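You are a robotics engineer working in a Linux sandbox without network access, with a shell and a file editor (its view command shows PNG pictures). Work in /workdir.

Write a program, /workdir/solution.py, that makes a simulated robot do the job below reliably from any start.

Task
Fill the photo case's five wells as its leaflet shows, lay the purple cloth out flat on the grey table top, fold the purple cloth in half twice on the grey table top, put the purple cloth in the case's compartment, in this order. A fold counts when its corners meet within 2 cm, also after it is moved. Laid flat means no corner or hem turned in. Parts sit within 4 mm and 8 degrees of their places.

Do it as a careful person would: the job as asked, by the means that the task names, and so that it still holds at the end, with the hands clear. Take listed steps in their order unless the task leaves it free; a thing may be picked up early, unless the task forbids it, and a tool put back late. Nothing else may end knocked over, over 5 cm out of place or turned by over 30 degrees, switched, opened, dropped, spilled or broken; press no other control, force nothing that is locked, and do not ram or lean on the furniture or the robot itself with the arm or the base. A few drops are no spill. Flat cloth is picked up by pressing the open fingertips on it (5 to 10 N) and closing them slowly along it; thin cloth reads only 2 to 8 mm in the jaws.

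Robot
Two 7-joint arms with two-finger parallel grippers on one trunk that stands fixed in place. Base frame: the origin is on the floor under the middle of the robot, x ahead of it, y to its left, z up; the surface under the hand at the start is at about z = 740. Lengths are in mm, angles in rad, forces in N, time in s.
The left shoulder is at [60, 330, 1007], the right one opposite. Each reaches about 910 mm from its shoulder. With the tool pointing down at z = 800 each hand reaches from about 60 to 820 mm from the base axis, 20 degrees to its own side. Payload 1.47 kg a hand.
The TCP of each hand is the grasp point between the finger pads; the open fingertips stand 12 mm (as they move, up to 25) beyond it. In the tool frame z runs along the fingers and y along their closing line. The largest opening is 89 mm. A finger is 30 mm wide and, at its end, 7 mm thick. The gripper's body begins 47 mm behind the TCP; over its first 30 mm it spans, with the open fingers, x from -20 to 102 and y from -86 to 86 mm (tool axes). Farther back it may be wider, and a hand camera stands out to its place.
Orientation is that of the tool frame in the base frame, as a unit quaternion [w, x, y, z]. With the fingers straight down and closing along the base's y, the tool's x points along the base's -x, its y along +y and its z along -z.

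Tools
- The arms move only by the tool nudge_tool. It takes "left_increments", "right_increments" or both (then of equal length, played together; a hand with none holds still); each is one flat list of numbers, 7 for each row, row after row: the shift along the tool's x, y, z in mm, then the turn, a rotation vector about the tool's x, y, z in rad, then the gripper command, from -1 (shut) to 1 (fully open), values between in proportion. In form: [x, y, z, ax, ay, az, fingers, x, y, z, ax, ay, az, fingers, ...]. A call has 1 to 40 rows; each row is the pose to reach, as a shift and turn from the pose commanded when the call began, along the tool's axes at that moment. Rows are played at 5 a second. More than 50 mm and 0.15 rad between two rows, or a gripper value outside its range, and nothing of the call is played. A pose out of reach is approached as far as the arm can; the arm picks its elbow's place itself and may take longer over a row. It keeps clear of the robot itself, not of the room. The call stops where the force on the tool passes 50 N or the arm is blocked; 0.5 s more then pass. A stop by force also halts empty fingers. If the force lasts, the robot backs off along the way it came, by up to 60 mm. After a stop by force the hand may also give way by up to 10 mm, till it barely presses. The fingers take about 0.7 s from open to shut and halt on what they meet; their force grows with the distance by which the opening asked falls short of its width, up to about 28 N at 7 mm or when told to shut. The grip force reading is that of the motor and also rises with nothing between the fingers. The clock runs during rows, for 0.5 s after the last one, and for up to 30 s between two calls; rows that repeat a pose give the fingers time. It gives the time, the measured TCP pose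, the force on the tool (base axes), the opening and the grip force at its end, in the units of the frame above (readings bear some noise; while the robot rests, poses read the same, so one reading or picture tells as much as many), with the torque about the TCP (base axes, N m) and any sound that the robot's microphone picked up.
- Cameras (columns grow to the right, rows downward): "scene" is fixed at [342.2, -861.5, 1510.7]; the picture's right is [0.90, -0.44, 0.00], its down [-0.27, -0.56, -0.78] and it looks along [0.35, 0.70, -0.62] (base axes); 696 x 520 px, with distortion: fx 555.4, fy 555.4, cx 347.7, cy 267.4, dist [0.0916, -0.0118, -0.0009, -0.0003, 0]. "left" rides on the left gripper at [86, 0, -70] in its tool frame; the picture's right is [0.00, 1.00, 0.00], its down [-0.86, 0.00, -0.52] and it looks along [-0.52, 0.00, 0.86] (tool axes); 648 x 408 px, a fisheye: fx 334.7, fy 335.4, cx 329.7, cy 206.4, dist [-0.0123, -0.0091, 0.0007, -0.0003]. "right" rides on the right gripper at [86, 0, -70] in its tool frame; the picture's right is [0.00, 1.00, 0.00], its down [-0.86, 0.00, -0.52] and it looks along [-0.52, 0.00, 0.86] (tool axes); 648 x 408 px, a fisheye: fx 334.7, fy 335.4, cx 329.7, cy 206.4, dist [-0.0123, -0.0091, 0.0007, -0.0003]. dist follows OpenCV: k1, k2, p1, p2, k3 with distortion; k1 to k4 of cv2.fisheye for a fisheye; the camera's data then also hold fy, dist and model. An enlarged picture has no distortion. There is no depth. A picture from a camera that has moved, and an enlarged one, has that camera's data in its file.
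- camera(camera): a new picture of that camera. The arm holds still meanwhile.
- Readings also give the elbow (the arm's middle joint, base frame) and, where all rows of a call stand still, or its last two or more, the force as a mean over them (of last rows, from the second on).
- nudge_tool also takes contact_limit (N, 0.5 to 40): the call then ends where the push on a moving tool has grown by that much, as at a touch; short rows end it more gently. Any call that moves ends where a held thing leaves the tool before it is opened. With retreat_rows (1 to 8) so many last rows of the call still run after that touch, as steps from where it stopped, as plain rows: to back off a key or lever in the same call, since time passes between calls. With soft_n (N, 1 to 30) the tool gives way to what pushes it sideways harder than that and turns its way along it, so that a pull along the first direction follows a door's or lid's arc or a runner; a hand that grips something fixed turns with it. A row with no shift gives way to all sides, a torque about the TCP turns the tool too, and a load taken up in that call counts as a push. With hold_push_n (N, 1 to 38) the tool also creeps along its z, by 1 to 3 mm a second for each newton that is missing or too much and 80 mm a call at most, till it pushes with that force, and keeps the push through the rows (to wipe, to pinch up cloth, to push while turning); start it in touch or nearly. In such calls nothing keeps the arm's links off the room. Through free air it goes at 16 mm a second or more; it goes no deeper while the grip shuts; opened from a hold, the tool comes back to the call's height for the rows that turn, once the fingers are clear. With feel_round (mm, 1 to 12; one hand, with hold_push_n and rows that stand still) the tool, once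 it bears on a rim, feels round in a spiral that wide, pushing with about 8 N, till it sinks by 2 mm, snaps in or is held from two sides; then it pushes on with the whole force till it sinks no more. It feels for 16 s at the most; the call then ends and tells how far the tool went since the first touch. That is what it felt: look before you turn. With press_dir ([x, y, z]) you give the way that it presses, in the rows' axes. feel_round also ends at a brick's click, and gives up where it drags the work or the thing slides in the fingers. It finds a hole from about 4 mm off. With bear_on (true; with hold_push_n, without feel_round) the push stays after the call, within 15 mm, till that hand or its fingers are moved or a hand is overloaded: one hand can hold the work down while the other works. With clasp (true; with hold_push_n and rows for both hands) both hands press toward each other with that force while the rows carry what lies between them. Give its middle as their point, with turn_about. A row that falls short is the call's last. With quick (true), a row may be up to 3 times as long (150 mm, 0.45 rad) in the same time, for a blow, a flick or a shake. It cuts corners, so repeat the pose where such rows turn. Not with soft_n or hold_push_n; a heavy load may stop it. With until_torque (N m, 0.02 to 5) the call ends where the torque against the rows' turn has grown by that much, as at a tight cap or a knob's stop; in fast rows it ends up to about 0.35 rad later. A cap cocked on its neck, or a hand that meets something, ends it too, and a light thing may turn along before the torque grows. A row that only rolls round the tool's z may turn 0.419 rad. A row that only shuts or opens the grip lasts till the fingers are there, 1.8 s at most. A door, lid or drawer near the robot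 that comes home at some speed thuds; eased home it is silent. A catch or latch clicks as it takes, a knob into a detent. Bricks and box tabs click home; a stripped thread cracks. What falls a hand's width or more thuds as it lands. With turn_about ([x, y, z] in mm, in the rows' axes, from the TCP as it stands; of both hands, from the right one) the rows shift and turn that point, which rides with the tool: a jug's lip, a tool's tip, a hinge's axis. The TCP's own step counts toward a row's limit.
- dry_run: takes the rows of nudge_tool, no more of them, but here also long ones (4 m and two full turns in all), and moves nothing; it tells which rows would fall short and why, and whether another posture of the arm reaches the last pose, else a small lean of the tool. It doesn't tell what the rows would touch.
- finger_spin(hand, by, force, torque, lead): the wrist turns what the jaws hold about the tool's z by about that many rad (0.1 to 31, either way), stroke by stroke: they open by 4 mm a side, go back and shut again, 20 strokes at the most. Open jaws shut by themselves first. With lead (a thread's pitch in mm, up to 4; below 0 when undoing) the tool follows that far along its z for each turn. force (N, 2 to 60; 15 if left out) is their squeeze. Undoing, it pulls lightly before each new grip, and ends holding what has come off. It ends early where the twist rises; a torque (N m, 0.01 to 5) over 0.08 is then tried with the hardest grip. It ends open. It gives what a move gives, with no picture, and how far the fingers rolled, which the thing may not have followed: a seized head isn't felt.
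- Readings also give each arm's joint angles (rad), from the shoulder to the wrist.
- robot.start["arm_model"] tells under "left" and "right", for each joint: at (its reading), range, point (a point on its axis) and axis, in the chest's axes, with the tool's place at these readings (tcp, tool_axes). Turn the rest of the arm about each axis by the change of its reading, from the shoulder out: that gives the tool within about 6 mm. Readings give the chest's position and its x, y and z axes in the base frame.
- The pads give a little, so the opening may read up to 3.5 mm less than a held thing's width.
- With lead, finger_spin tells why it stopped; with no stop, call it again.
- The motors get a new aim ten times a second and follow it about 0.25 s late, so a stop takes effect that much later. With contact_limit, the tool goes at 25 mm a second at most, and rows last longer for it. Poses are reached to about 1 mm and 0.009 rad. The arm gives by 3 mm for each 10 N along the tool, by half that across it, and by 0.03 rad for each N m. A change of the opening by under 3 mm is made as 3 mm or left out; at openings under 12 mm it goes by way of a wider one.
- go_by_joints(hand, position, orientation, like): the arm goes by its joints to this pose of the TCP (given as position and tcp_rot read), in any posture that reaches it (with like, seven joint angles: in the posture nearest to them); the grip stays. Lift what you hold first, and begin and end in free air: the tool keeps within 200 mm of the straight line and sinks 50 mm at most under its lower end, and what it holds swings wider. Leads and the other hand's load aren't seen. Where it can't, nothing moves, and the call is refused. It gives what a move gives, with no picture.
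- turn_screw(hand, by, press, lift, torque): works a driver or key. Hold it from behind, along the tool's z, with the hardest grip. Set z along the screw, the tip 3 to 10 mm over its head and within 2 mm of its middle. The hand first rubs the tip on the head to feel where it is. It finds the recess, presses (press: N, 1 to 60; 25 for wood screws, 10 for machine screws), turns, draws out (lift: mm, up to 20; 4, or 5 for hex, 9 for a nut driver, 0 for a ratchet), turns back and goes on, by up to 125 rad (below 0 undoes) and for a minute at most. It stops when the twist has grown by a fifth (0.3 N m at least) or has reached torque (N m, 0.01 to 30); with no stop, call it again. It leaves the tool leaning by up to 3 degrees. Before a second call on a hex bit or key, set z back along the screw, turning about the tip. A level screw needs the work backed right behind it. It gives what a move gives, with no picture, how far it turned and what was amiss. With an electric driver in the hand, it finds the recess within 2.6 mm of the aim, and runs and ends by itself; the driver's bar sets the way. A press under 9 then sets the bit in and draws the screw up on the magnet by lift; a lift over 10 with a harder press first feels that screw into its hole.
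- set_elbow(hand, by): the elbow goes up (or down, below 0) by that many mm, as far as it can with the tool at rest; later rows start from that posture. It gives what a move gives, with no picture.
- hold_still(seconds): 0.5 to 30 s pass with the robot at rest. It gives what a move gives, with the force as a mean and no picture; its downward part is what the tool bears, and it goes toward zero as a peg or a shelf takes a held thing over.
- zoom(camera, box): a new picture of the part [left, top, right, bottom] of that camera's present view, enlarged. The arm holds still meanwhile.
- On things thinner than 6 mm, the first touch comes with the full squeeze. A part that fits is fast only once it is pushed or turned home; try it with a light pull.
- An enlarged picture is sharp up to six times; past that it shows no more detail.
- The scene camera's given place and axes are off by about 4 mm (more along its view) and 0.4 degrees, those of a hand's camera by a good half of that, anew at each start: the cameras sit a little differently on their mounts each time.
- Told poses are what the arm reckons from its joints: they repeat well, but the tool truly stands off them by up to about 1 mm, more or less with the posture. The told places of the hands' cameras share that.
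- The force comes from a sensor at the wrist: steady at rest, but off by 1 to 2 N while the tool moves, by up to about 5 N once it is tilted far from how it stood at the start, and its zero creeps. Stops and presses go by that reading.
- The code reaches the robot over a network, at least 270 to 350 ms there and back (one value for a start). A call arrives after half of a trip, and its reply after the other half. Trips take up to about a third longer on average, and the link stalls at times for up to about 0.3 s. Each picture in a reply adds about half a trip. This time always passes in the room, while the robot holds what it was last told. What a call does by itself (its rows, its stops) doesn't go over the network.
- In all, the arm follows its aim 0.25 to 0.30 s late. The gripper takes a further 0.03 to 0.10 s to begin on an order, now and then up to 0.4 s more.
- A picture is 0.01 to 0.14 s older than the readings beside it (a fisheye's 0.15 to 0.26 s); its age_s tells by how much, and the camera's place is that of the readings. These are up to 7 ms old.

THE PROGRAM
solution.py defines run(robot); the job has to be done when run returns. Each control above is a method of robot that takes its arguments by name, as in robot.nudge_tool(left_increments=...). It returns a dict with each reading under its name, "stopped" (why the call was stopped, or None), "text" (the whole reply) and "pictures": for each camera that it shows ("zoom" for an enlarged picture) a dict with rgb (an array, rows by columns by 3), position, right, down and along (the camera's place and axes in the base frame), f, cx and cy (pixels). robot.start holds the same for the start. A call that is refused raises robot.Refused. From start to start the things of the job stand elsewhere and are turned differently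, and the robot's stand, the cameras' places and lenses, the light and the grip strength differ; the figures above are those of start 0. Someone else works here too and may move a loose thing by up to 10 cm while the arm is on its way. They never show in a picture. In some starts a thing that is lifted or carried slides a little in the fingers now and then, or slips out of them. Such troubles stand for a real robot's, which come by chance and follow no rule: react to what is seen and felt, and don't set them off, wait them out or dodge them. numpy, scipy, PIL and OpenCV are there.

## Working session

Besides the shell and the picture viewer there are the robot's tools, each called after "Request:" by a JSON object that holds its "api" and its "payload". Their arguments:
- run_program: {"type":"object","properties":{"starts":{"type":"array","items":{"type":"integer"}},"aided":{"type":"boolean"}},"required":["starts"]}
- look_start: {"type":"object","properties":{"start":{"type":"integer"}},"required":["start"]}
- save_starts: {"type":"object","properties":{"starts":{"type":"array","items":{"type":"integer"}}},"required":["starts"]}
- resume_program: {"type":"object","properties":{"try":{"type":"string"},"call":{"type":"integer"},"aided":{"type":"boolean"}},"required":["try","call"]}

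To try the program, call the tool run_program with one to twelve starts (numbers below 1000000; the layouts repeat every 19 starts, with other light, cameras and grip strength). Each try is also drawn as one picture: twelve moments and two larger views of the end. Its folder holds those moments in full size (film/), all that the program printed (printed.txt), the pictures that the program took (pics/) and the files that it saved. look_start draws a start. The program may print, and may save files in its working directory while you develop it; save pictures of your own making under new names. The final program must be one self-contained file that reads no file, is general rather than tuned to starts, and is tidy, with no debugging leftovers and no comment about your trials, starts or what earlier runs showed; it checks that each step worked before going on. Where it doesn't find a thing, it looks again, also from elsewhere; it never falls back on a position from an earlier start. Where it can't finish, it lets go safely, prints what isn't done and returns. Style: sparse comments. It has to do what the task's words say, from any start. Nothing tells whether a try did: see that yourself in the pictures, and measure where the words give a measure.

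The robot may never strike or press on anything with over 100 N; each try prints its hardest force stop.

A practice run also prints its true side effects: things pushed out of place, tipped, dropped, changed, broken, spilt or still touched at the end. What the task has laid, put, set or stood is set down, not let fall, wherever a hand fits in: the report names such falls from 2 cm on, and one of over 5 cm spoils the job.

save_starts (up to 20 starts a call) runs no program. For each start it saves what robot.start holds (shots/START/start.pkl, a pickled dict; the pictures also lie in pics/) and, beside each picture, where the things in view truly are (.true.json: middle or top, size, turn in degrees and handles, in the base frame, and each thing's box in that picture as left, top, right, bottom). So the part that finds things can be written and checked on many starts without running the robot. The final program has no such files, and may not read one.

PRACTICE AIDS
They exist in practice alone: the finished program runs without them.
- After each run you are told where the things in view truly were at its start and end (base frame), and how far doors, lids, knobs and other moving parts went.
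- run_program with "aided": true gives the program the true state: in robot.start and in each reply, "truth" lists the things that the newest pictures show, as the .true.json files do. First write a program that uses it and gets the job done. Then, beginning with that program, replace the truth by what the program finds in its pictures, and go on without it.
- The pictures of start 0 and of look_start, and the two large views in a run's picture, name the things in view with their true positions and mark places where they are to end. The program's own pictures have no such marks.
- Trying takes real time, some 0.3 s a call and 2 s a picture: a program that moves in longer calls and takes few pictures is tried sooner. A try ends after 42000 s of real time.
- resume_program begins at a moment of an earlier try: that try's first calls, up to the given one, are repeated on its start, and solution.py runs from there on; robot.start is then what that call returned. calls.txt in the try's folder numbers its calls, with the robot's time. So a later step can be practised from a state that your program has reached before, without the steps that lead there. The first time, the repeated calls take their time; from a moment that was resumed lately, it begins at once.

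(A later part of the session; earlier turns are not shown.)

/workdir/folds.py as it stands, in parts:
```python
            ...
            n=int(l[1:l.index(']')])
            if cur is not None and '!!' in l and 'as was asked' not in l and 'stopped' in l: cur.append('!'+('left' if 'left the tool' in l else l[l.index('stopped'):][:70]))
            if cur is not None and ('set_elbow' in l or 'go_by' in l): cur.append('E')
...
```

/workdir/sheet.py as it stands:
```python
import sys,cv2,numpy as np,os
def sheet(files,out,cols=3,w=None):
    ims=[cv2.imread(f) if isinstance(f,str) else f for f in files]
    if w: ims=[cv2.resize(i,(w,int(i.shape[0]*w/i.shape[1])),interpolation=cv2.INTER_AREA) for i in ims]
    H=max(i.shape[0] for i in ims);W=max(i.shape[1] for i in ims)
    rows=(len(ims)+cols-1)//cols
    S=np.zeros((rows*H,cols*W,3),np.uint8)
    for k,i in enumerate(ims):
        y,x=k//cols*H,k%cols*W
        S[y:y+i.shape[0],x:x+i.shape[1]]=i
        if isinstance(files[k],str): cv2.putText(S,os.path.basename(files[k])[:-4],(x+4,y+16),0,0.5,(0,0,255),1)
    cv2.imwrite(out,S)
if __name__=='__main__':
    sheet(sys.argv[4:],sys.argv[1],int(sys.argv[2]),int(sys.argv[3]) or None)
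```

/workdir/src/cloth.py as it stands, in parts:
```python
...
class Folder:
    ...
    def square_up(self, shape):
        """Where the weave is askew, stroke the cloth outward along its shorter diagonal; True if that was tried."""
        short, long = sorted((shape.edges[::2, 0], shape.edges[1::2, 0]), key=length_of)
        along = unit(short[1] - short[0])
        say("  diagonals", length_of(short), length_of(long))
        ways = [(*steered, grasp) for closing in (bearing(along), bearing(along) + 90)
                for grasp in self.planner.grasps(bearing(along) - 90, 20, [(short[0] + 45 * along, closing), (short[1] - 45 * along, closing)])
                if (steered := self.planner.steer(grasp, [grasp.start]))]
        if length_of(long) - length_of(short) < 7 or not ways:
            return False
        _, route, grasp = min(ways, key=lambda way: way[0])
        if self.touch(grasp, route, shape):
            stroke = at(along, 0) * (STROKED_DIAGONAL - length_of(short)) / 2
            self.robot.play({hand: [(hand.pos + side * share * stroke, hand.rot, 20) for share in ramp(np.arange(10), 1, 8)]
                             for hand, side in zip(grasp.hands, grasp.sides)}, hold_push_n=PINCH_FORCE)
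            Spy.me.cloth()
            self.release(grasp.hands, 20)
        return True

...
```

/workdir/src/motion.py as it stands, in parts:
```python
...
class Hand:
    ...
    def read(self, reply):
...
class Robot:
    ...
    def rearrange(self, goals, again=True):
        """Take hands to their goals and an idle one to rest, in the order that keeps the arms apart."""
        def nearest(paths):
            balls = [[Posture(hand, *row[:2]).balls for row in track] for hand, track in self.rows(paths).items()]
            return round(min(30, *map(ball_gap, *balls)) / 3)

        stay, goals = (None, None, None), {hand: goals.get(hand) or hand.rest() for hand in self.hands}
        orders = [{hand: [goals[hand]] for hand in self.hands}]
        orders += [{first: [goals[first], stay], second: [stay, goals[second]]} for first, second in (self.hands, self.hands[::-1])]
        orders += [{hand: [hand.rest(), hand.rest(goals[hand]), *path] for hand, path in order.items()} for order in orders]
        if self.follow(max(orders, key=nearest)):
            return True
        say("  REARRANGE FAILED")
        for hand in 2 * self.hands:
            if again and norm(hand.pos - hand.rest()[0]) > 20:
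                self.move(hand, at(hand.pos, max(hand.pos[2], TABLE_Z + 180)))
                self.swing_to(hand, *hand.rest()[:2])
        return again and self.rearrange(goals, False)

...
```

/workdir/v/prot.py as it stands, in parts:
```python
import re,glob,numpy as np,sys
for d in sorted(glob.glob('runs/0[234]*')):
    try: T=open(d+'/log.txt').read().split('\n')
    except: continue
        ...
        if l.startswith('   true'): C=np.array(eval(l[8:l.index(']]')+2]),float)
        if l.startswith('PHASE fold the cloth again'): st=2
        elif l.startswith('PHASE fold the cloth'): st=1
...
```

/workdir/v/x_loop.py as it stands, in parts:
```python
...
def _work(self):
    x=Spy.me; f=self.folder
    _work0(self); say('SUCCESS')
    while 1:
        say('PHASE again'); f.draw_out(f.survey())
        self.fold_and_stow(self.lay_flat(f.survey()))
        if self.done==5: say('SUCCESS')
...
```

Request:
{"api": "run_program", "payload": {"starts": [86,87,88,89,90,91,92,93,95,98,100,102], "aided": true}}

```text
start 86: the program ran to its end; ended at 1324 s after 494 calls; force stops 0; side effects: none; picture: runs/053_start86/film.png
truly, at the start (base frame, mm): orange photo case middle [591.0, -153.0, 753.0], turned 4.0 degrees; puck light middle [573.0, -442.0, 765.0], turned -121.0 degrees; macro lens middle [329.0, -397.0, 768.0], turned -96.0 degrees; ball head middle [392.0, -403.0, 777.0], turned -96.0 degrees; putty pot middle [504.0, -414.0, 767.0], turned -96.0 degrees; lens spray middle [447.0, -409.0, 780.0], turned -96.0 degrees; purple cloth middle [421.0, -7.0, 762.0], its own corners [[401.0, 100.0, 741.0], [488.0, 17.0, 741.0], [364.0, -54.0, 741.0], [450.0, -75.0, 767.0]], 20% lying open; grey table top top [649.0, -60.0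, 740.0], turned 90.0 degrees; case's compartment top [588.0, -97.0, 745.0], turned 4.0 degrees; narrow plywood board middle [460.0, -410.0, 744.0], turned -96.0 degrees
truly, at the end (base frame, mm): orange photo case middle [591.0, -153.0, 753.0], turned 4.0 degrees; puck light middle [530.0, -265.0, 768.0], turned -91.0 degrees; macro lens middle [599.0, -287.0, 771.0], turned -96.0 degrees; ball head middle [604.0, -228.0, 780.0], turned -51.0 degrees; putty pot middle [670.0, -283.0, 770.0], turned -68.0 degrees; lens spray middle [667.0, -224.0, 783.0], turned -81.0 degrees; purple cloth middle [580.0, 189.0, 742.0], its own corners [[735.0, 380.0, 741.0], [728.0, 54.0, 741.0], [429.0, 2.0, 744.0], [418.0, 321.0, 753.0]], 92% lying open; grey table top top [649.0, -60.0, 740.0], turned 90.0 degrees; case's compartment top [588.0, -97.0, 745.0], turned 4.0 degrees; narrow plywood board middle [460.0, -410.0, 744.0], turned -96.0 degrees
Stopped: CAP. Not done: lay the cloth flat, fold the cloth, fold the cloth again, put the cloth in the compartment.

start 87: the program ran to its end; ended at 1458 s after 544 calls; force stops 0; side effects: none; picture: runs/053_start87/film.png
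truly, at the start (base frame, mm): orange photo case middle [492.0, -174.0, 753.0], turned -68.0 degrees; puck light middle [579.0, -443.0, 765.0], turned -8.0 degrees; macro lens middle [327.0, -437.0, 768.0], turned -85.0 degrees; ball head middle [391.0, -431.0, 777.0], turned -85.0 degrees; putty pot middle [503.0, -420.0, 767.0], turned -85.0 degrees; lens spray middle [449.0, -354.0, 751.0], turned -175.0 degrees; purple cloth middle [435.0, 158.0, 758.0], its own corners [[469.0, 264.0, 741.0], [489.0, 133.0, 741.0], [365.0, 131.0, 757.0], [344.0, 148.0, 741.0]], 25% lying open; grey table top top [649.0, -60.0, 740.0], turned 90.0 degrees; case's compartment top [544.0, -153.0, 745.0], turned -68.0 degrees; narrow plywood board middle [459.0, -425.0, 744.0], turned -85.0 degrees; photo kit leaflet middle [868.0, -136.0, 873.0], turned -105.0 degrees; cross coupler middle [595.0, -585.0, 753.0], turned -45.0 degrees; nylon spacer middle [690.0, -580.0, 758.0], turned -90.0 degrees
truly, at the end (base frame, mm): orange photo case middle [492.0, -175.0, 753.0], turned -68.0 degrees; puck light middle [366.0, -153.0, 768.0], turned 51.0 degrees; macro lens middle [369.0, -226.0, 771.0], turned -99.0 degrees; ball head middle [425.0, -211.0, 780.0], turned -40.0 degrees; putty pot middle [392.0, -290.0, 770.0], turned -93.0 degrees; lens spray middle [449.0, -269.0, 783.0], turned 64.0 degrees; purple cloth middle [429.0, 180.0, 741.0], its own corners [[253.0, 17.0, 741.0], [271.0, 343.0, 758.0], [607.0, 343.0, 744.0], [590.0, 9.0, 741.0]], 97% lying open; grey table top top [649.0, -60.0, 740.0], turned 90.0 degrees; case's compartment top [544.0, -153.0, 745.0], turned -68.0 degrees; narrow plywood board middle [459.0, -425.0, 744.0], turned -85.0 degrees
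Stopped: CAP. Not done: lay the cloth flat, fold the cloth, fold the cloth again, put the cloth in the compartment.

start 88: the program ran to its end; ended at 1461 s after 568 calls; force stops 0; side effects: none; picture: runs/053_start88/film.png
truly, at the start (base frame, mm): orange photo case middle [577.0, -225.0, 753.0], turned -87.0 degrees; puck light middle [574.0, -439.0, 765.0], turned -93.0 degrees; macro lens middle [325.0, -426.0, 768.0], turned -93.0 degrees; ball head middle [392.0, -359.0, 754.0], turned 61.0 degrees; putty pot middle [511.0, -459.0, 767.0], turned -149.0 degrees; lens spray middle [453.0, -441.0, 780.0], turned 13.0 degrees; purple cloth middle [387.0, 87.0, 759.0], its own corners [[386.0, 209.0, 741.0], [445.0, 94.0, 741.0], [340.0, 42.0, 763.0], [365.0, -2.0, 762.0]], 22% lying open; grey table top top [649.0, -60.0, 740.0], turned 90.0 degrees; case's compartment top [633.0, -222.0, 745.0], turned -87.0 degrees; narrow plywood board middle [456.0, -433.0, 744.0], turned -93.0 degrees
truly, at the end (base frame, mm): orange photo case middle [585.0, -225.0, 753.0], turned -88.0 degrees; puck light middle [474.0, -161.0, 768.0], turned -33.0 degrees; macro lens middle [452.0, -231.0, 771.0], turned -82.0 degrees; ball head middle [510.0, -237.0, 780.0], turned 9.0 degrees; putty pot middle [453.0, -300.0, 770.0], turned -118.0 degrees; lens spray middle [512.0, -299.0, 783.0], turned 59.0 degrees; purple cloth middle [483.0, 157.0, 755.0], its own corners [[598.0, 320.0, 755.0], [367.0, 134.0, 763.0], [422.0, 111.0, 754.0], [405.0, 109.0, 745.0]], 30% lying open; grey table top top [649.0, -60.0, 740.0], turned 90.0 degrees; case's compartment top [641.0, -223.0, 745.0], turned -88.0 degrees; narrow plywood board middle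 [456.0, -433.0, 744.0], turned -93.0 degrees
Stopped: CAP. Not done: fill the wells.

start 89: the program ran to its end; ended at 1505 s after 580 calls; force stops 0; side effects: none; picture: runs/053_start89/film.png
truly, at the start (base frame, mm): orange photo case middle [437.0, -180.0, 753.0], turned -95.0 degrees; puck light middle [522.0, -393.0, 765.0], turned -111.0 degrees; macro lens middle [273.0, -375.0, 768.0], turned -90.0 degrees; ball head middle [337.0, -375.0, 777.0], turned -90.0 degrees; putty pot middle [448.0, -403.0, 767.0], turned -139.0 degrees; lens spray middle [362.0, -307.0, 762.0], turned -140.0 degrees; purple cloth middle [389.0, 92.0, 757.0], its own corners [[389.0, 211.0, 741.0], [443.0, 95.0, 741.0], [311.0, -6.0, 789.0], [334.0, 15.0, 753.0]], 22% lying open; grey table top top [599.0, -10.0, 740.0], turned 90.0 degrees; case's compartment top [493.0, -184.0, 745.0], turned -95.0 degrees; narrow plywood board middle [405.0, -375.0, 744.0], turned -90.0 degrees
truly, at the end (base frame, mm): orange photo case middle [437.0, -180.0, 753.0], turned -95.0 degrees; puck light middle [334.0, -103.0, 768.0], turned -51.0 degrees; macro lens middle [303.0, -168.0, 771.0], turned -32.0 degrees; ball head middle [361.0, -181.0, 780.0], turned -90.0 degrees; putty pot middle [296.0, -238.0, 770.0], turned -108.0 degrees; lens spray middle [357.0, -243.0, 783.0], turned -119.0 degrees; purple cloth middle [495.0, 152.0, 752.0], its own corners [[443.0, 190.0, 741.0], [452.0, 10.0, 750.0], [466.0, 176.0, 741.0], [632.0, 336.0, 741.0]], 48% lying open; grey table top top [599.0, -10.0, 740.0], turned 90.0 degrees; case's compartment top [493.0, -184.0, 745.0], turned -95.0 degrees; narrow plywood board middle [405.0, -375.0, 744.0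], turned -90.0 degrees; cross coupler middle [545.0, -535.0, 753.0], turned -45.0 degrees; nylon spacer middle [640.0, -530.0, 758.0], turned -90.0 degrees
Stopped: CAP. Not done: fill the wells.

start 90: the program ran to its end; ended at 1391 s after 545 calls; force stops 0; side effects: none; picture: runs/053_start90/film.png
truly, at the start (base frame, mm): orange photo case middle [416.0, -238.0, 753.0], turned -91.0 degrees; puck light middle [525.0, -450.0, 765.0], turned -90.0 degrees; macro lens middle [273.0, -425.0, 768.0], turned -90.0 degrees; ball head middle [337.0, -425.0, 777.0], turned -90.0 degrees; putty pot middle [462.0, -397.0, 767.0], turned 8.0 degrees; lens spray middle [392.0, -425.0, 780.0], turned -90.0 degrees; purple cloth middle [358.0, 99.0, 761.0], its own corners [[374.0, 207.0, 741.0], [427.0, 87.0, 741.0], [259.0, -32.0, 764.0], [297.0, 83.0, 741.0]], 22% lying open; grey table top top [599.0, -60.0, 740.0], turned 90.0 degrees; case's compartment top [472.0, -239.0, 745.0], turned -91.0 degrees; narrow plywood board middle [405.0, -425.0, 744.0], turned -90.0 degrees; cross coupler middle [545.0, -585.0, 753.0], turned -45.0 degrees; nylon spacer middle [640.0, -580.0, 758.0], turned -90.0 degrees; nylon spacer middle [640.0, -610.0, 758.0], turned -90.0 degrees
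truly, at the end (base frame, mm): orange photo case middle [417.0, -238.0, 753.0], turned -91.0 degrees; puck light middle [309.0, -169.0, 768.0], turned -53.0 degrees; macro lens middle [283.0, -236.0, 771.0], turned -75.0 degrees; ball head middle [340.0, -245.0, 780.0], turned -89.0 degrees; putty pot middle [280.0, -305.0, 770.0], turned 23.0 degrees; lens spray middle [340.0, -307.0, 783.0], turned -70.0 degrees; purple cloth middle [441.0, 118.0, 742.0], its own corners [[593.0, 225.0, 747.0], [591.0, 231.0, 741.0], [422.0, -61.0, 741.0], [419.0, -52.0, 754.0]], 49% lying open; grey table top top [599.0, -60.0, 740.0], turned 90.0 degrees; case's compartment top [473.0, -239.0, 745.0], turned -91.0 degrees; narrow plywood board middle [405.0, -425.0, 744.0], turned -90.0 degrees; cross coupler middle [545.0, -585.0, 753.0], turned -45.0 degrees
Stopped: CAP. Not done: fold the cloth again, put the cloth in the compartment.

start 91: the program ran to its end; ended at 1146 s after 472 calls; force stops 0; side effects: none; picture: runs/053_start91/film.png
truly, at the start (base frame, mm): orange photo case middle [464.0, -128.0, 753.0], turned 73.0 degrees; puck light middle [508.0, -393.0, 765.0], turned 83.0 degrees; macro lens middle [275.0, -355.0, 768.0], turned -94.0 degrees; ball head middle [339.0, -359.0, 777.0], turned -94.0 degrees; putty pot middle [435.0, -331.0, 767.0], turned 94.0 degrees; lens spray middle [400.0, -385.0, 780.0], turned -83.0 degrees; purple cloth middle [334.0, 171.0, 757.0], its own corners [[360.0, 288.0, 741.0], [392.0, 157.0, 740.0], [214.0, 107.0, 767.0], [235.0, 119.0, 741.0]], 27% lying open; grey table top top [599.0, -10.0, 740.0], turned 90.0 degrees; case's compartment top [411.0, -112.0, 745.0], turned 73.0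 degrees; narrow plywood board middle [406.0, -364.0, 744.0], turned -94.0 degrees
truly, at the end (base frame, mm): orange photo case middle [465.0, -128.0, 753.0], turned 73.0 degrees; puck light middle [548.0, -224.0, 768.0], turned 97.0 degrees; macro lens middle [593.0, -168.0, 771.0], turned -64.0 degrees; ball head middle [539.0, -143.0, 780.0], turned -4.0 degrees; putty pot middle [615.0, -101.0, 770.0], turned 124.0 degrees; lens spray middle [559.0, -84.0, 783.0], turned -68.0 degrees; purple cloth middle [416.0, -107.0, 748.0], its own corners [[514.0, -43.0, 749.0], [521.0, -61.0, 746.0], [506.0, -47.0, 762.0], [511.0, -42.0, 750.0]], 27% lying open; grey table top top [599.0, -10.0, 740.0], turned 90.0 degrees; case's compartment top [411.0, -112.0, 745.0], turned 73.0 degrees; narrow plywood board middle [406.0, -364.0, 744.0], turned -94.0 degrees; cross coupler middle [545.0, -535.0, 753.0], turned -45.0 degrees; nylon spacer middle [640.0, -530.0, 758.0], turned -90.0 degrees
Stopped: the case was not found. Not done: put the cloth in the compartment.

start 92: the program ran to its end; ended at 1317 s after 517 calls; force stops 0; side effects: none; picture: runs/053_start92/film.png
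truly, at the start (base frame, mm): orange photo case middle [555.0, -127.0, 753.0], turned -6.0 degrees; puck light middle [572.0, -394.0, 765.0], turned -95.0 degrees; macro lens middle [323.0, -372.0, 768.0], turned -95.0 degrees; ball head middle [379.0, -342.0, 777.0], turned -60.0 degrees; putty pot middle [498.0, -388.0, 767.0], turned -95.0 degrees; lens spray middle [432.0, -392.0, 780.0], turned -73.0 degrees; purple cloth middle [402.0, 188.0, 758.0], its own corners [[429.0, 295.0, 741.0], [469.0, 169.0, 742.0], [283.0, 91.0, 741.0], [383.0, 119.0, 768.0]], 21% lying open; grey table top top [649.0, -10.0, 740.0], turned 90.0 degrees; case's compartment top [561.0, -72.0, 745.0], turned -6.0 degrees; narrow plywood board middle [455.0, -384.0, 744.0], turned -95.0 degrees
truly, at the end (base frame, mm): orange photo case middle [555.0, -127.0, 753.0], turned -6.0 degrees; puck light middle [476.0, -227.0, 768.0], turned -65.0 degrees; macro lens middle [543.0, -260.0, 771.0], turned -95.0 degrees; ball head middle [556.0, -204.0, 780.0], turned -30.0 degrees; putty pot middle [612.0, -269.0, 770.0], turned -84.0 degrees; lens spray middle [618.0, -209.0, 783.0], turned -57.0 degrees; purple cloth middle [514.0, 230.0, 752.0], its own corners [[399.0, 199.0, 754.0], [424.0, 277.0, 741.0], [393.0, 187.0, 754.0], [677.0, 124.0, 746.0]], 36% lying open; grey table top top [649.0, -10.0, 740.0], turned 90.0 degrees; case's compartment top [561.0, -72.0, 745.0], turned -6.0 degrees; narrow plywood board middle [455.0, -384.0, 744.0], turned -95.0 degrees; cross coupler middle [595.0, -535.0, 753.0], turned -45.0 degrees
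truly, parts that move: door lever turns from 0 (shut) to 40 (open) degrees: -0 at the start, -0 to -0 on the way, -0 at the end
Stopped: CAP. Not done: lay the cloth flat, fold the cloth, fold the cloth again, put the cloth in the compartment.

start 93: the program ran to its end; ended at 1027 s after 422 calls; force stops 0; side effects: none; picture: runs/053_start93/film.png
truly, at the start (base frame, mm): orange photo case middle [557.0, -100.0, 753.0], turned -78.0 degrees; puck light middle [578.0, -294.0, 765.0], turned 83.0 degrees; macro lens middle [323.0, -325.0, 768.0], turned -90.0 degrees; ball head middle [387.0, -325.0, 777.0], turned -90.0 degrees; putty pot middle [442.0, -264.0, 756.0], turned -174.0 degrees; lens spray middle [472.0, -341.0, 780.0], turned -49.0 degrees; purple cloth middle [453.0, 97.0, 759.0], its own corners [[447.0, 213.0, 741.0], [514.0, 94.0, 742.0], [367.0, -1.0, 741.0], [404.0, 3.0, 796.0]], 22% lying open; grey table top top [648.0, 40.0, 740.0], turned 90.0 degrees; case's compartment top [612.0, -88.0, 745.0], turned -78.0 degrees; narrow plywood board middle [455.0, -325.0, 744.0], turned -90.0 degrees; cross coupler middle [595.0, -485.0, 753.0], turned -45.0 degrees
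truly, at the end (base frame, mm): orange photo case middle [558.0, -102.0, 753.0], turned -78.0 degrees; puck light middle [438.0, -59.0, 768.0], turned 127.0 degrees; macro lens middle [428.0, -130.0, 771.0], turned -75.0 degrees; ball head middle [487.0, -125.0, 780.0], turned -75.0 degrees; putty pot middle [441.0, -200.0, 770.0], turned 139.0 degrees; lens spray middle [498.0, -186.0, 783.0], turned -20.0 degrees; purple cloth middle [613.0, -86.0, 748.0], its own corners [[672.0, 12.0, 748.0], [676.0, 3.0, 746.0], [673.0, 12.0, 750.0], [672.0, 13.0, 749.0]], 26% lying open; grey table top top [648.0, 40.0, 740.0], turned 90.0 degrees; case's compartment top [613.0, -90.0, 745.0], turned -78.0 degrees; narrow plywood board middle [455.0, -325.0, 744.0], turned -90.0 degrees; cross coupler middle [595.0, -485.0, 753.0], turned -45.0 degrees; nylon spacer middle [690.0, -480.0, 758.0], turned -90.0 degrees; teal gear motor middle [595.0, -586.0, 758.0], turned -90.0 degrees
Stopped: the case was not found. Not done: put the cloth in the compartment.

start 95: the program ran to its end; ended at 1336 s after 505 calls; force stops 0; side effects: none; picture: runs/053_start95/film.png
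truly, at the start (base frame, mm): orange photo case middle [561.0, -133.0, 753.0], turned -84.0 degrees; puck light middle [625.0, -392.0, 765.0], turned -102.0 degrees; macro lens middle [380.0, -341.0, 768.0], turned -102.0 degrees; ball head middle [435.0, -373.0, 777.0], turned 132.0 degrees; putty pot middle [562.0, -387.0, 767.0], turned -48.0 degrees; lens spray middle [497.0, -365.0, 780.0], turned -102.0 degrees; purple cloth middle [423.0, 136.0, 759.0], its own corners [[456.0, 253.0, 741.0], [487.0, 131.0, 741.0], [344.0, 104.0, 741.0], [334.0, 107.0, 741.0]], 25% lying open; grey table top top [699.0, -10.0, 740.0], turned 90.0 degrees; case's compartment top [617.0, -127.0, 745.0], turned -84.0 degrees; narrow plywood board middle [510.0, -368.0, 744.0], turned -102.0 degrees
truly, at the end (base frame, mm): orange photo case middle [561.0, -133.0, 753.0], turned -84.0 degrees; puck light middle [447.0, -76.0, 768.0], turned -42.0 degrees; macro lens middle [429.0, -147.0, 771.0], turned -86.0 degrees; ball head middle [487.0, -148.0, 780.0], turned 161.0 degrees; putty pot middle [434.0, -216.0, 770.0], turned -18.0 degrees; lens spray middle [494.0, -210.0, 783.0], turned -88.0 degrees; purple cloth middle [534.0, 210.0, 742.0], its own corners [[422.0, 414.0, 747.0], [738.0, 320.0, 741.0], [653.0, 19.0, 741.0], [332.0, 90.0, 741.0]], 95% lying open; grey table top top [699.0, -10.0, 740.0], turned 90.0 degrees; case's compartment top [617.0, -127.0, 745.0], turned -84.0 degrees; narrow plywood board middle [510.0, -368.0, 744.0], turned -102.0 degrees; cross coupler middle [645.0, -535.0, 753.0], turned -45.0 degrees
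Stopped: CAP. Not done: lay the cloth flat, fold the cloth, fold the cloth again, put the cloth in the compartment.

start 98: the program ran to its end; ended at 1289 s after 492 calls; force stops 0; side effects: none; picture: runs/053_start98/film.png
truly, at the start (base frame, mm): orange photo case middle [478.0, -64.0, 753.0], turned -26.0 degrees; puck light middle [455.0, -406.0, 765.0], turned -51.0 degrees; macro lens middle [288.0, -347.0, 768.0], turned 82.0 degrees; ball head middle [282.0, -410.0, 777.0], turned 7.0 degrees; putty pot middle [458.0, -302.0, 756.0], turned 6.0 degrees; lens spray middle [357.0, -366.0, 780.0], turned -177.0 degrees; purple cloth middle [359.0, 141.0, 759.0], its own corners [[376.0, 259.0, 741.0], [438.0, 158.0, 741.0], [296.0, 77.0, 762.0], [389.0, 100.0, 791.0]], 22% lying open; grey table top top [599.0, -10.0, 740.0], turned 90.0 degrees; case's compartment top [503.0, -13.0, 745.0], turned -26.0 degrees; narrow plywood board middle [405.0, -375.0, 744.0], turned -90.0 degrees; photo kit leaflet middle [831.0, -189.0, 873.0], turned -84.0 degrees
truly, at the end (base frame, mm): orange photo case middle [478.0, -104.0, 753.0], turned -7.0 degrees; puck light middle [397.0, -203.0, 768.0], turned 13.0 degrees; macro lens middle [461.0, -237.0, 771.0], turned 86.0 degrees; ball head middle [476.0, -181.0, 780.0], turned 12.0 degrees; putty pot middle [530.0, -247.0, 770.0], turned -55.0 degrees; lens spray middle [538.0, -188.0, 783.0], turned -129.0 degrees; purple cloth middle [330.0, 304.0, 751.0], its own corners [[420.0, 284.0, 741.0], [436.0, 298.0, 741.0], [433.0, 354.0, 741.0], [423.0, 359.0, 753.0]], 25% lying open; grey table top top [599.0, -10.0, 740.0], turned 90.0 degrees; case's compartment top [485.0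, -48.0, 745.0], turned -7.0 degrees; narrow plywood board middle [405.0, -375.0, 744.0], turned -90.0 degrees; cross coupler middle [545.0, -535.0, 753.0], turned -45.0 degrees; nylon spacer middle [640.0, -530.0, 758.0], turned -90.0 degrees
truly, parts that move: door lever turns from 0 (shut) to 40 (open) degrees: -0 at the start, -0 to -0 on the way, -0 at the end
Stopped: CAP. Not done: lay the cloth flat, fold the cloth, fold the cloth again, put the cloth in the compartment.

start 100: the program ran to its end; ended at 1477 s after 558 calls; force stops 0; side effects: none; picture: runs/053_start100/film.png
truly, at the start (base frame, mm): orange photo case middle [382.0, -109.0, 753.0], turned 10.0 degrees; puck light middle [524.0, -384.0, 765.0], turned -105.0 degrees; macro lens middle [278.0, -398.0, 768.0], turned -89.0 degrees; ball head middle [353.0, -347.0, 777.0], turned 7.0 degrees; putty pot middle [453.0, -371.0, 767.0], turned -89.0 degrees; lens spray middle [396.0, -373.0, 780.0], turned -89.0 degrees; purple cloth middle [376.0, 158.0, 761.0], its own corners [[392.0, 261.0, 741.0], [427.0, 128.0, 741.0], [279.0, 91.0, 769.0], [278.0, 98.0, 741.0]], 24% lying open; grey table top top [599.0, -10.0, 740.0], turned 90.0 degrees; case's compartment top [372.0, -54.0, 745.0], turned 10.0 degrees; narrow plywood board middle [409.0, -372.0, 744.0], turned -89.0 degrees; photo kit leaflet middle [811.0, -215.0, 873.0], turned -98.0 degrees; cross coupler middle [545.0, -535.0, 753.0], turned -45.0 degrees; nylon spacer middle [640.0, -530.0, 758.0], turned -90.0 degrees; roller post middle [715.0, -508.0, 760.0], turned -90.0 degrees; nylon spacer middle [640.0, -560.0, 758.0], turned -90.0 degrees; pin rack middle [640.0, -575.0, 747.0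], turned -90.0 degrees
truly, at the end (base frame, mm): orange photo case middle [382.0, -109.0, 753.0], turned 10.0 degrees; puck light middle [335.0, -227.0, 768.0], turned -72.0 degrees; macro lens middle [408.0, -240.0, 771.0], turned -89.0 degrees; ball head middle [403.0, -183.0, 780.0], turned 68.0 degrees; putty pot middle [475.0, -230.0, 770.0], turned -57.0 degrees; lens spray middle [464.0, -172.0, 783.0], turned -42.0 degrees; purple cloth middle [549.0, 223.0, 743.0], its own corners [[674.0, 29.0, 741.0], [722.0, 347.0, 743.0], [421.0, 426.0, 741.0], [376.0, 118.0, 758.0]], 90% lying open; grey table top top [599.0, -10.0, 740.0], turned 90.0 degrees; case's compartment top [372.0, -54.0, 745.0], turned 10.0 degrees; narrow plywood board middle [409.0, -372.0, 744.0], turned -89.0 degrees; cross coupler middle [545.0, -535.0, 753.0], turned -45.0 degrees; nylon spacer middle [640.0, -530.0, 758.0], turned -90.0 degrees
truly, parts that move: door lever turns from 0 (shut) to 40 (open) degrees: -0 at the start, -0 to -0 on the way, -0 at the end
Stopped: CAP. Not done: lay the cloth flat, fold the cloth, fold the cloth again, put the cloth in the compartment.

start 102: the program ran to its end; ended at 1445 s after 558 calls; force stops 0; side effects: none; picture: runs/053_start102/film.png
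truly, at the start (base frame, mm): orange photo case middle [445.0, -109.0, 753.0], turned -45.0 degrees; puck light middle [519.0, -400.0, 765.0], turned 2.0 degrees; macro lens middle [275.0, -394.0, 768.0], turned 136.0 degrees; ball head middle [337.0, -375.0, 777.0], turned -90.0 degrees; putty pot middle [438.0, -408.0, 767.0], turned 1.0 degrees; lens spray middle [410.0, -364.0, 780.0], turned -70.0 degrees; purple cloth middle [377.0, 144.0, 759.0], its own corners [[387.0, 256.0, 741.0], [435.0, 139.0, 741.0], [269.0, 68.0, 741.0], [364.0, 52.0, 782.0]], 23% lying open; grey table top top [599.0, -10.0, 740.0], turned 90.0 degrees; case's compartment top [485.0, -70.0, 745.0], turned -45.0 degrees; narrow plywood board middle [405.0, -375.0, 744.0], turned -90.0 degrees
truly, at the end (base frame, mm): orange photo case middle [448.0, -115.0, 753.0], turned -45.0 degrees; puck light middle [324.0, -142.0, 768.0], turned 52.0 degrees; macro lens middle [353.0, -210.0, 771.0], turned -166.0 degrees; ball head middle [401.0, -174.0, 780.0], turned -67.0 degrees; putty pot middle [400.0, -260.0, 770.0], turned 30.0 degrees; lens spray middle [443.0, -219.0, 783.0], turned -41.0 degrees; purple cloth middle [459.0, 163.0, 752.0], its own corners [[684.0, 211.0, 750.0], [439.0, 195.0, 741.0], [398.0, 111.0, 741.0], [362.0, 245.0, 740.0]], 40% lying open; grey table top top [599.0, -10.0, 740.0], turned 90.0 degrees; case's compartment top [488.0, -76.0, 745.0], turned -45.0 degrees; narrow plywood board middle [405.0, -375.0, 744.0], turned -90.0 degrees; cross coupler middle [545.0, -535.0, 753.0], turned -45.0 degrees; nylon spacer middle [640.0, -530.0, 758.0], turned -90.0 degrees
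truly, parts that move: door lever turns from 0 (shut) to 40 (open) degrees: -0 at the start, -0 to -0 on the way, -0 at the end
Stopped: CAP. Not done: lay the cloth flat, fold the cloth, fold the cloth again, put the cloth in the compartment.
```

```bash
cd /workdir; cat > story.py <<'E'
"""one line per survey: story.py GLOB"""
import re,glob,sys,numpy as np
for d in sorted(glob.glob('runs/'+sys.argv[1])):
    print('==',d); act=''; n=t=0; T=open(d+'/log.txt').read().split('\n'); out=[]
    for i,l in enumerate(T):
        m=re.match(r'\[(\d+)\].*real=[\d.]+/(\d+)',l)
        if m: n,t=int(m[1]),int(m[2])//60
        if 'left the tool' in l or 'leaves the tool' in l: act+='!slip'
        if l.startswith('  neat'): act+=l.split()[1][0]
        if l.startswith('  span'): act+='(%d)'%float(l.split()[1])
        if l.startswith('  iron'): act+='i' if 'True' in l else 'x'
        if l.startswith('  diagonals'): act+='d'
        if l.startswith('  snag'): act+='!snag'
        if 'REARRANGE' in l: act+='!RE'
        if l.startswith('PHASE'): act+={'PHASE fold the cloth':'F1','PHASE fold the cloth again':'F2','PHASE again':'AGAIN'}.get(l,'STOW' if 'put' in l else '')
        if l.startswith(('  pinched','  lifted','  scooped')) and act.startswith(('F2','STOW')) or l.startswith('  w ') and act.startswith('F2'): act+=l.split(None,1)[1].replace(' ','')
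        if l.startswith(('SUCCESS','STOPPED')): out.append(l)
        if l.startswith('survey'):
            sh=float(l.split(']')[1].split()[0]); c=T[i+1]; C=np.array(eval(c[8:c.index(']]')+2])); D=eval(c[c.index(' d ')+3:])
            s=f'{n}/{t}m {act} {sh:.0f}'
            if sh>85: s+=' z'+','.join(str(z-741) for z in C[:,2])+f' {D[4]},{D[5]}'
            elif act.startswith('F1'): s+=f' pairs{sorted(D)[:2]}'
            elif act.startswith(('F2','STOW')): s+=f' max{max(D)}'
            out.append(s); act=''
    print(' | '.join(out))
E
python3 story.py '053*'
```

```text
== runs/053_start100
141/6m !slip 22 | 158/11m s(194) 51 | 175/15m s(377) 47 | 195/19m s(224) 66 | 212/24m s(312) 69 | 227/29m s(309) 69 | 242/32m s(288) 97 z0,0,0,21 475,452 | 250/33m i 98 z0,0,0,14 473,464 | 264/36m O 97 z0,17,23,0 460,468 | 288/38m iiii 98 z0,17,10,0 475,478 | 292/38m  99 z0,17,10,0 475,478 | 305/40m d 95 z0,17,12,0 487,460 | 320/43m s 94 z0,15,10,0 487,450 | 333/44m ii 94 z0,16,20,0 480,467 | 348/49m  29 | 366/53m s(338) 60 | 385/57m s(283) 92 z0,8,11,0 473,434 | 394/58m i 96 z0,11,11,0 472,442 | 408/61m O 88 z5,16,24,16 441,422 | 424/64m s 85 z5,16,23,16 431,410 | 439/68m O(290) 78 | 456/72m s(291) 93 z0,13,-1,8 475,408 | 470/73m ii 93 z0,15,-20,8 470,423 | 486/78m O(285) 92 z23,0,0,12 442,418 | 509/80m iiii 87 z5,0,0,12 440,426 | 524/83m s 97 z18,0,0,14 473,442 | 532/84m i 99 z12,0,0,17 478,454 | 547/87m O 88 z6,1,3,0 438,398 | STOPPED CAP
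== runs/053_start102
153/7m  21 | 171/12m s(230) 48 | 187/16m s(328) 50 | 204/21m s(292) 49 | 219/26m s(352) 49 | 235/31m s(291) 92 z0,0,0,12 472,446 | 251/33m s 96 z0,0,0,15 474,461 | 266/37m s(309) 91 z1,0,0,14 467,442 | 274/38m i 80 | 289/41m s(277) 96 z0,1,0,15 459,469 | 297/41m i 97 z0,1,0,15 474,469 | 311/44m s 93 z0,0,0,15 469,449 | 321/45m i 91 z-11,-9,0,15 463,445 | 336/49m s(281) 96 z0,1,0,12 458,467 | 350/51m s 93 z14,0,0,12 447,462 | 359/52m i 93 z14,0,0,9 447,472 | 373/55m s 95 z11,0,-1,9 458,461 | 381/56m i 95 z10,0,-1,9 458,466 | 397/60m s 91 z14,0,0,9 435,456 | 405/61m i 93 z10,0,0,9 433,453 | 421/64m O(278) 93 z0,4,15,12 438,459 | 446/67m iiii 95 z0,6,15,8 433,466 | 461/71m s 93 z8,5,19,5 444,460 | 476/72m ii 86 z-23,-29,19,8 439,452 | 491/76m s(268) 93 z8,-1,14,9 445,438 | 499/77m i 94 z-1,0,14,9 443,464 | 514/81m O(261) 83 | 530/84m s(292) 82 | 545/88m s(271) 82 | STOPPED CAP
== runs/053_start86
133/6m  18 | 152/13m s(157) 41 | 175/17m s(320) 46 | 190/21m s(168) 87 z0,0,0,4 319,364 | 206/26m O(269) 77 | 221/30m s(280) 82 | 237/34m s(254) 93 z0,0,1,0 419,412 | 255/36m iii 99 z0,0,6,9 480,440 | 270/39m s(305) 100 z0,3,5,14 484,454 | 273/39m  100 z0,3,5,14 484,454 | 284/41m d 99 z0,0,5,10 469,473 | 300/43m F1 51 pairs[1, 8] | 320/49m F2[5.6,2.0][2.0,2.0] 45 max328 | 337/52m AGAIN 28 | 355/56m s(227) 42 | 370/61m s(186) 55 | 386/65m s(320) 72 | 397/68m s 70 | 412/72m s(237) 73 | 433/76m s(291)!RE 43 | 449/79m s(308) 65 | 467/83m  30 | 482/86m s(268) 61 | STOPPED CAP
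== runs/053_start87
156/8m  25 | 175/13m s(320) 59 | 187/15m s!slip 60 | 202/18m s(307) 97 z0,0,0,5 490,453 | 205/19m  97 z0,0,0,5 490,453 | 218/20m d 97 z0,0,0,5 473,482 | 233/23m F1 50 pairs[2, 5] | 251/29m F2[5.3,2.4][2.0,2.4] 45 max329 | 268/32m AGAIN 32 | 285/36m s(334) 60 | 302/40m s(259) 93 z3,0,0,2 450,419 | 320/42m iii 96 z3,0,0,5 446,427 | 335/46m s(283) 87 z24,12,0,12 450,383 | 349/49m s 99 z6,0,0,22 477,434 | 357/50m i 100 z6,0,0,15 479,443 | 372/53m O(279) 99 z2,15,8,0 480,445 | 396/55m iiii 101 z0,16,6,0 484,458 | 410/59m O 91 z8,0,14,30 444,430 | 434/61m iiii 100 z7,0,1,11 486,459 | 448/65m s 100 z7,0,3,12 484,465 | 464/69m dF1 50 | 484/74m F2[2.0,2.0][2.0,2.0] 48 max342 | 501/78m F2[0.0,2.4] 46 max341 | 518/82m AGAIN 41 | 533/86m s(228) 73 | STOPPED CAP
== runs/053_start88
177/9m  21 | 195/13m s(287) 59 | 214/16m s(299) 99 z0,24,0,0 488,458 | 228/19m s 99 z0,19,0,0 486,462 | 242/23m s 101 z0,11,0,0 486,474 | 256/24m i 100 z0,5,-13,0 482,483 | 265/24m  100 z0,5,-13,0 482,483 | 276/25m d 96 z0,6,-17,0 486,466 | 294/29m s 100 z0,7,0,0 489,477 | 308/32m F1 51 pairs[3, 15] | 326/36m F2[5.9,1.8][2.1,1.8] 45 max315 | 346/40m AGAIN 29 | 363/45m s(281) 44 | 379/49m s(297) 59 | 399/53m s(287) 98 z4,5,13,0 474,465 | 407/54m i 100 z5,5,7,0 477,477 | 422/57m dF1 50 | 440/63m F2[7.7,2.8][3.5,2.8][3.5,2.8] 25 max19 | 462/65m STOW3.1 25 max14 | SUCCESS | 483/66m AGAIN 27 | 500/72m  22 | 517/78m s(181) 23 | 535/83m s(207) 29 | 555/89m s(296) 48 | STOPPED CAP
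== runs/053_start89
180/8m  21 | 201/14m s(275) 35 | 216/17m s(292) 97 z0,0,0,0 486,462 | 233/21m s 100 z0,0,0,0 488,470 | 236/21m  100 z0,0,0,0 488,470 | 247/22m d 102 z0,0,0,0 482,486 | 261/25m F1 51 pairs[1, 2] | 283/31m F2[6.8,3.2][6.4,3.2][6.4,3.2] 25 max17 | 303/34m STOW3.2 25 max10 | SUCCESS | 318/34m AGAIN 26 | 337/39m  33 | 352/44m s(228) 49 | 371/48m s(175) 83 | 386/52m s 100 z0,0,0,0 477,472 | 396/52m i 101 z0,0,0,0 483,472 | 407/53m d 101 z0,0,0,0 472,488 | 421/57m F1 51 pairs[1, 5] | 443/63m F2[6.8,2.8][3.2,2.8][3.2,2.8] 26 max13 | 461/65m STOW2.8 26 max10 | SUCCESS | 471/66m AGAIN 27 | 490/71m  33 | 506/75m s(293) 64 | 521/80m s(233) 98 z0,22,12,6 468,453 | 530/80m i 99 z0,22,12,6 476,453 | 545/84m s(291) 81 | 560/88m s(294) 96 z19,0,0,4 468,424 | 568/88m xi 97 z19,0,0,4 475,424 | STOPPED CAP
== runs/053_start90
132/6m !slip 21 | 150/11m s(426) 34 | 165/14m s(236) 56 | 180/18m s(250) 94 z7,0,0,0 410,470 | 188/19m i 94 z9,0,0,0 416,467 | 202/22m s 100 z0,0,0,0 483,476 | 205/22m  100 z0,0,0,0 483,476 | 216/23m d 100 z0,-2,0,0 474,487 | 230/27m F1 51 pairs[2, 5] | 250/31m F2[3.5,2.9][3.5,2.9][3.5,2.9] 26 max20 | 270/34m STOW2.9 25 max9 | SUCCESS | 282/34m AGAIN 26 | 298/39m  33 | 314/43m s(303) 71 | 334/46m s(304) 101 z0,0,0,0 484,474 | 345/47m d 102 z0,0,0,0 480,487 | 359/50m F1 51 pairs[1, 6] | 379/54m F2[3.8,2.9][3.8,2.9][3.5,2.9] 25 max12 | 401/56m STOW3.2 26 max9 | SUCCESS | 408/57m AGAIN 27 | 423/62m  26 | 442/67m s(244) 33 | 459/72m s(330) 32 | 479/77m s(304) 49 | 494/81m s(272) 56 | 509/85m s(289) 100 z8,4,12,12 472,457 | 520/86m d 101 z8,3,13,11 466,472 | 534/88m F1 51 pairs[8, 16] | STOPPED CAP
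== runs/053_start91
139/6m  26 | 157/10m s(313) 31 | 173/14m s(248) 33 | 191/17m s(288) 23 | 208/22m s(351) 27 | 223/27m s(251) 68 | 239/30m s(294) 97 z0,0,4,0 462,470 | 253/33m s 96 z0,0,5,0 465,468 | 268/36m s 101 z-1,0,8,0 487,480 | 272/36m  101 z-1,0,8,0 487,480 | 284/37m d 100 z0,0,8,0 475,490 | 299/40m F1 51 pairs[4, 7] | 319/45m F2[4.8,2.0][2.0,2.0] 43 max322 | 337/49m AGAIN 35 | 352/53m s(324) 90 z0,0,0,0 412,458 | 372/54m iii 98 z0,0,0,0 444,471 | 386/58m O 101 z7,15,15,15 475,470 | 411/60m iiii 102 z4,11,5,12 484,478 | 425/63m dF1 51 | 445/68m F2[7.2,2.4][3.2,2.4][3.2,2.4] 26 max31 | 463/71m STOW2.8 26 max26 | STOPPED the case was not found
== runs/053_start92
130/6m  20 | 148/10m s(317) 38 | 168/14m s(229) 55 | 187/17m s(272) 99 z0,0,0,0 484,437 | 190/17m x 99 z0,0,0,0 484,437 | 205/20m s 101 z0,0,0,2 490,476 | 209/20m  101 z0,0,0,2 490,476 | 223/21m d 102 z0,0,0,0 483,487 | 238/25m F1 51 pairs[2, 3] | 258/30m F2[2.1,2.5][2.1,2.5] 50 max341 | 276/34m F2[4.8,6.1][2.1,6.1] 48 max324 | 294/38m F2[2.1,5.1][2.1,5.1] 48 max327 | 311/41m AGAIN 37 | 326/46m s(347) 58 | 343/50m s(314) 22 | 360/53m  20 | 377/59m s(193) 43 | 392/64m s(375) 58 | 409/68m s(285) 93 z0,0,0,-1 472,451 | 425/71m s 100 z8,0,0,0 482,474 | 436/72m d 101 z7,0,0,0 475,488 | 450/75m F1 50 pairs[4, 12] | 471/80m F2[2.9,2.1][2.5,2.1][2.5,2.1] 26 max33 | 487/84m AGAIN 40 | 506/88m s(304) 44 | STOPPED CAP
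== runs/053_start93
149/7m  25 | 167/12m s(221) 44 | 184/16m s(367) 43 | 200/20m s(224) 74 | 215/25m s(292) 97 z6,0,0,6 469,467 | 230/29m s 102 z12,0,0,0 483,479 | 233/29m  102 z12,0,0,0 483,479 | 244/30m d 101 z10,0,0,0 471,487 | 259/33m F1 51 pairs[1, 6] | 278/36m F2[2.1,2.1][2.1,2.1] 46 max327 | 295/40m AGAIN 32 | 312/46m s(408) 60 | 328/50m s(289) 97 z21,0,1,17 466,452 | 336/51m i 98 z13,0,1,17 482,452 | 350/54m s 99 z14,0,0,7 480,461 | 362/55m d 99 z15,0,0,3 465,482 | 376/57m F1 50 pairs[2, 6] | 396/62m F2[6.9,2.1][3.2,2.1][3.2,2.1] 26 max18 | 414/64m STOW2.1 25 max11 | STOPPED the case was not found
== runs/053_start95
139/6m  24 | 156/11m s(160) 47 | 173/14m s(320) 55 | 188/18m s(337) 59 | 204/22m s(193) 85 | 221/26m s(201) 82 | 238/30m s(324) 84 | 254/34m s(315) 83 | 271/38m s(308) 83 | 287/40m s 99 z0,15,0,10 482,437 | 295/41m i 100 z0,5,0,10 482,462 | 298/41m  100 z0,5,0,10 482,462 | 309/42m d 100 z0,7,0,10 474,476 | 323/45m F1 51 pairs[12, 41] | 343/49m F2[1.9,2.9][1.9,2.9] 49 max334 | 361/53m F2[1.9,6.5][1.9,6.5] 49 max334 | 379/58m F2[6.0,6.5][1.9,6.5] 48 max335 | 397/62m F2[7.2,3.1][2.4,3.1] 49 max336 | 415/68m F2[6.8,3.1][2.4,2.9] 49 max334 | 433/73m F2[2.4,6.5][2.4,6.5] 45 max316 | 452/77m AGAIN 38 | 469/82m s(305) 48 | 484/86m s(319) 75 | 499/89m s(270) 96 z6,0,0,0 454,460 | STOPPED CAP
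== runs/053_start98
159/7m  20 | 177/13m s(182) 13 | 194/16m  22 | 211/21m s(230) 43 | 226/27m s(321) 44 | 242/31m s(225) 76 | 259/34m s(251) 89 z5,0,0,0 474,343 | 274/38m s(258) 83 | 291/42m s(300) 65 | 307/47m s(298) 65 | 322/51m s(308) 67 | 338/54m  51 | 356/59m s(317) 62 | 371/63m s(175) 78 | 387/67m s(311) 98 z6,15,14,9 470,455 | 395/68m i 99 z6,3,14,9 470,471 | 398/68m  99 z6,3,14,9 470,471 | 417/71m dF1!RE 50 | 438/78m F2[5.9,2.1][3.8,2.1][3.5,2.1] 25 max24 | 462/81m STOW2.8 23 max37 | 480/84m STOWAGAIN[0.7] 25 max33 | STOPPED CAP
```

```bash
cd /workdir; sed -i "s#runs/0\[234\]\*#runs/'+sys.argv[1]+'#" v/prot.py; python3 v/prot.py '053*' 2>&1 | grep -v Warn | cut -c10-; cat show.py surveys.py; python3 surveys.py '053_start102' 260 4 22
```

```text
start86 protrudes [-7, 0] lat -2 spot inside bottom 16 lean hem,crease 0 0 w hem,crease 5.6 2.0 gather top,bot 37 25
start87 protrudes [0, 2] lat 1 spot inside bottom 24 lean hem,crease 20 0 w hem,crease 5.3 2.4 gather top,bot 41 35
start87 protrudes [8, 1] lat -13 spot inside bottom 21 lean hem,crease 20 0 w hem,crease 2.0 2.0 gather top,bot 42 16
start87 protrudes [11, -14] lat -5 spot inside bottom 17 lean hem,crease 20 0 w hem,crease 0.0 2.4 gather top,bot 1 2
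start88 protrudes [0, -1] lat 7 spot inside bottom 19 lean hem,crease 0 20 w hem,crease 5.9 1.8 gather top,bot 40 28
start88 protrudes [-7, -4] lat 0 spot inside bottom 18 lean hem,crease 10 20 w hem,crease 7.7 2.8 gather top,bot 38 36
start89 protrudes [-2, -1] lat 1 spot inside bottom 20 lean hem,crease 10 0 w hem,crease 6.8 3.2 gather top,bot 44 41
start89 protrudes [-1, 1] lat -3 spot inside bottom 22 lean hem,crease 10 0 w hem,crease 6.8 2.8 gather top,bot 44 44
start90 protrudes [-2, 1] lat 3 spot inside bottom 20 lean hem,crease 0 10 w hem,crease 3.5 2.9 gather top,bot 36 34
start90 protrudes [-1, -4] lat 2 spot inside bottom 19 lean hem,crease 0 10 w hem,crease 3.8 2.9 gather top,bot 38 38
start91 protrudes [-4, -3] lat -5 spot inside bottom 18 lean hem,crease 20 0 w hem,crease 4.8 2.0 gather top,bot 41 39
start91 protrudes [0, -2] lat 8 spot inside bottom 14 lean hem,crease 20 0 w hem,crease 7.2 2.4 gather top,bot 48 40
start92 protrudes [3, -2] lat 0 spot inside bottom 20 lean hem,crease 0 0 w hem,crease 2.1 2.5 gather top,bot 40 36
start92 protrudes [4, -5] lat 2 spot inside bottom 21 lean hem,crease 0 0 w hem,crease 4.8 6.1 gather top,bot 33 34
start92 protrudes [3, -4] lat 2 spot inside bottom 25 lean hem,crease 0 0 w hem,crease 2.1 5.1 gather top,bot 18 22
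start92 protrudes [-11, -2] lat 4 spot inside bottom 14 lean hem,crease 0 0 w hem,crease 2.9 2.1 gather top,bot 40 41
start93 protrudes [-3, 0] lat 3 spot inside bottom 19 lean hem,crease 20 0 w hem,crease 2.1 2.1 gather top,bot 51 42
start93 protrudes [2, -3] lat 4 spot inside bottom 17 lean hem,crease 20 0 w hem,crease 6.9 2.1 gather top,bot 52 43
start95 protrudes [-29, 4] lat 17 spot inside bottom 6 lean hem,crease 0 0 w hem,crease 1.9 2.9 gather top,bot 42 19
start95 protrudes [-36, 2] lat 18 spot inside bottom 4 lean hem,crease 0 0 w hem,crease 1.9 6.5 gather top,bot 25 19
start95 protrudes [-37, 0] lat 18 spot inside bottom 4 lean hem,crease 0 0 w hem,crease 6.0 6.5 gather top,bot 22 29
start95 protrudes [-33, 4] lat 20 spot inside bottom 6 lean hem,crease 0 0 w hem,crease 7.2 3.1 gather top,bot 30 31
start95 protrudes [-31, 6] lat 20 spot inside bottom 8 lean hem,crease 0 0 w hem,crease 6.8 3.1 gather top,bot 32 33
start95 protrudes [-29, 7] lat 20 spot inside bottom 10 lean hem,crease 0 0 w hem,crease 2.4 6.5 gather top,bot 29 31
start98 protrudes [7, -3] lat -2 spot inside bottom 19 lean hem,crease 0 0 w hem,crease 5.9 2.1 gather top,bot 41 38
"""show.py cols width RUN_start:n ..."""
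import sys,pickle,cv2,numpy as np
from sheet import sheet
ims=[]
for a in sys.argv[3:]:
    r,n=a.split(':'); r,s=r.split('_'); q=pickle.load(open(f'runs/{int(r):03d}_start{s}/pk/{int(n):03d}.pkl','rb'))
    im=cv2.imdecode(q['rgb'],1)[:,:,::-1].copy(); cv2.putText(im,a,(5,24),0,.8,(0,0,255),2); ims.append(im)
sheet(ims,'v/a.png',int(sys.argv[1]),int(sys.argv[2]))
"""surveys.py RUNGLOB size [first last]: one row per start"""
exec(open('dev.py').read())
rows=[]; S=int(sys.argv[2]); sl=slice(*map(int,sys.argv[3:5])) if len(sys.argv)>4 else slice(int(sys.argv[3]),None) if len(sys.argv)>3 else slice(None)
for d in sorted(sum((glob.glob(f'runs/{g}') for g in sys.argv[1].split(',')),[]),key=lambda d:(d[5:8],int(d.split('start')[-1]))):
    ims=[]; L=open(d+'/log.txt').read().split('\n')
    for a,l in zip(L,L[1:]):
        if not l.startswith('survey'): continue
        v=load(f"{d}/pk/{int(a[1:a.index(']')]):03d}.pkl")
        c=v.on_plane(v.size/2,742)[:2]; r=max(norm(v.on_plane(v.size*[0,.5],742)[:2]-c),150)
        g=np.linspace(r,-r,2*S); P=at(np.dstack(np.meshgrid(c[0]+g,c[1]+g,indexing='ij')),742)
        im=cv2.remap(v.rgb[:,:,::-1].copy(),np.float32(v.project(P)),None,cv2.INTER_LINEAR); im=np.uint8(255*(im/255)**0.8)
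        if 'purple cloth' in v.truth:
            for q in v.truth['purple cloth']['own_corners']: cv2.circle(im,(int(S-(q[1]-c[1])/r*S),int(S-(q[0]-c[0])/r*S)),4,(0,255,0),-1)
        im=cv2.resize(im,(S,S),interpolation=cv2.INTER_AREA); cv2.putText(im,f"{d.split('start')[-1]}:{v.n}",(2,12),0,.45,(0,0,255),1); ims.append(im)
    rows.append(ims[sl])
n=max(map(len,rows)); rows=[r+[np.zeros((S,S,3),np.uint8)]*(n-len(r)) for r in rows]
cv2.imwrite('v/a.png',np.hstack([np.vstack(r) for r in rows]) if len(rows)>n else np.vstack([np.hstack(r) for r in rows]))
```

View /workdir/v/a.png

```text
read_image /workdir/v/a.png failed: ret.returncode=1, ret.stderr=b'convert: the picture is 4680x260 pixels; each side may be at most 4096\n'
```

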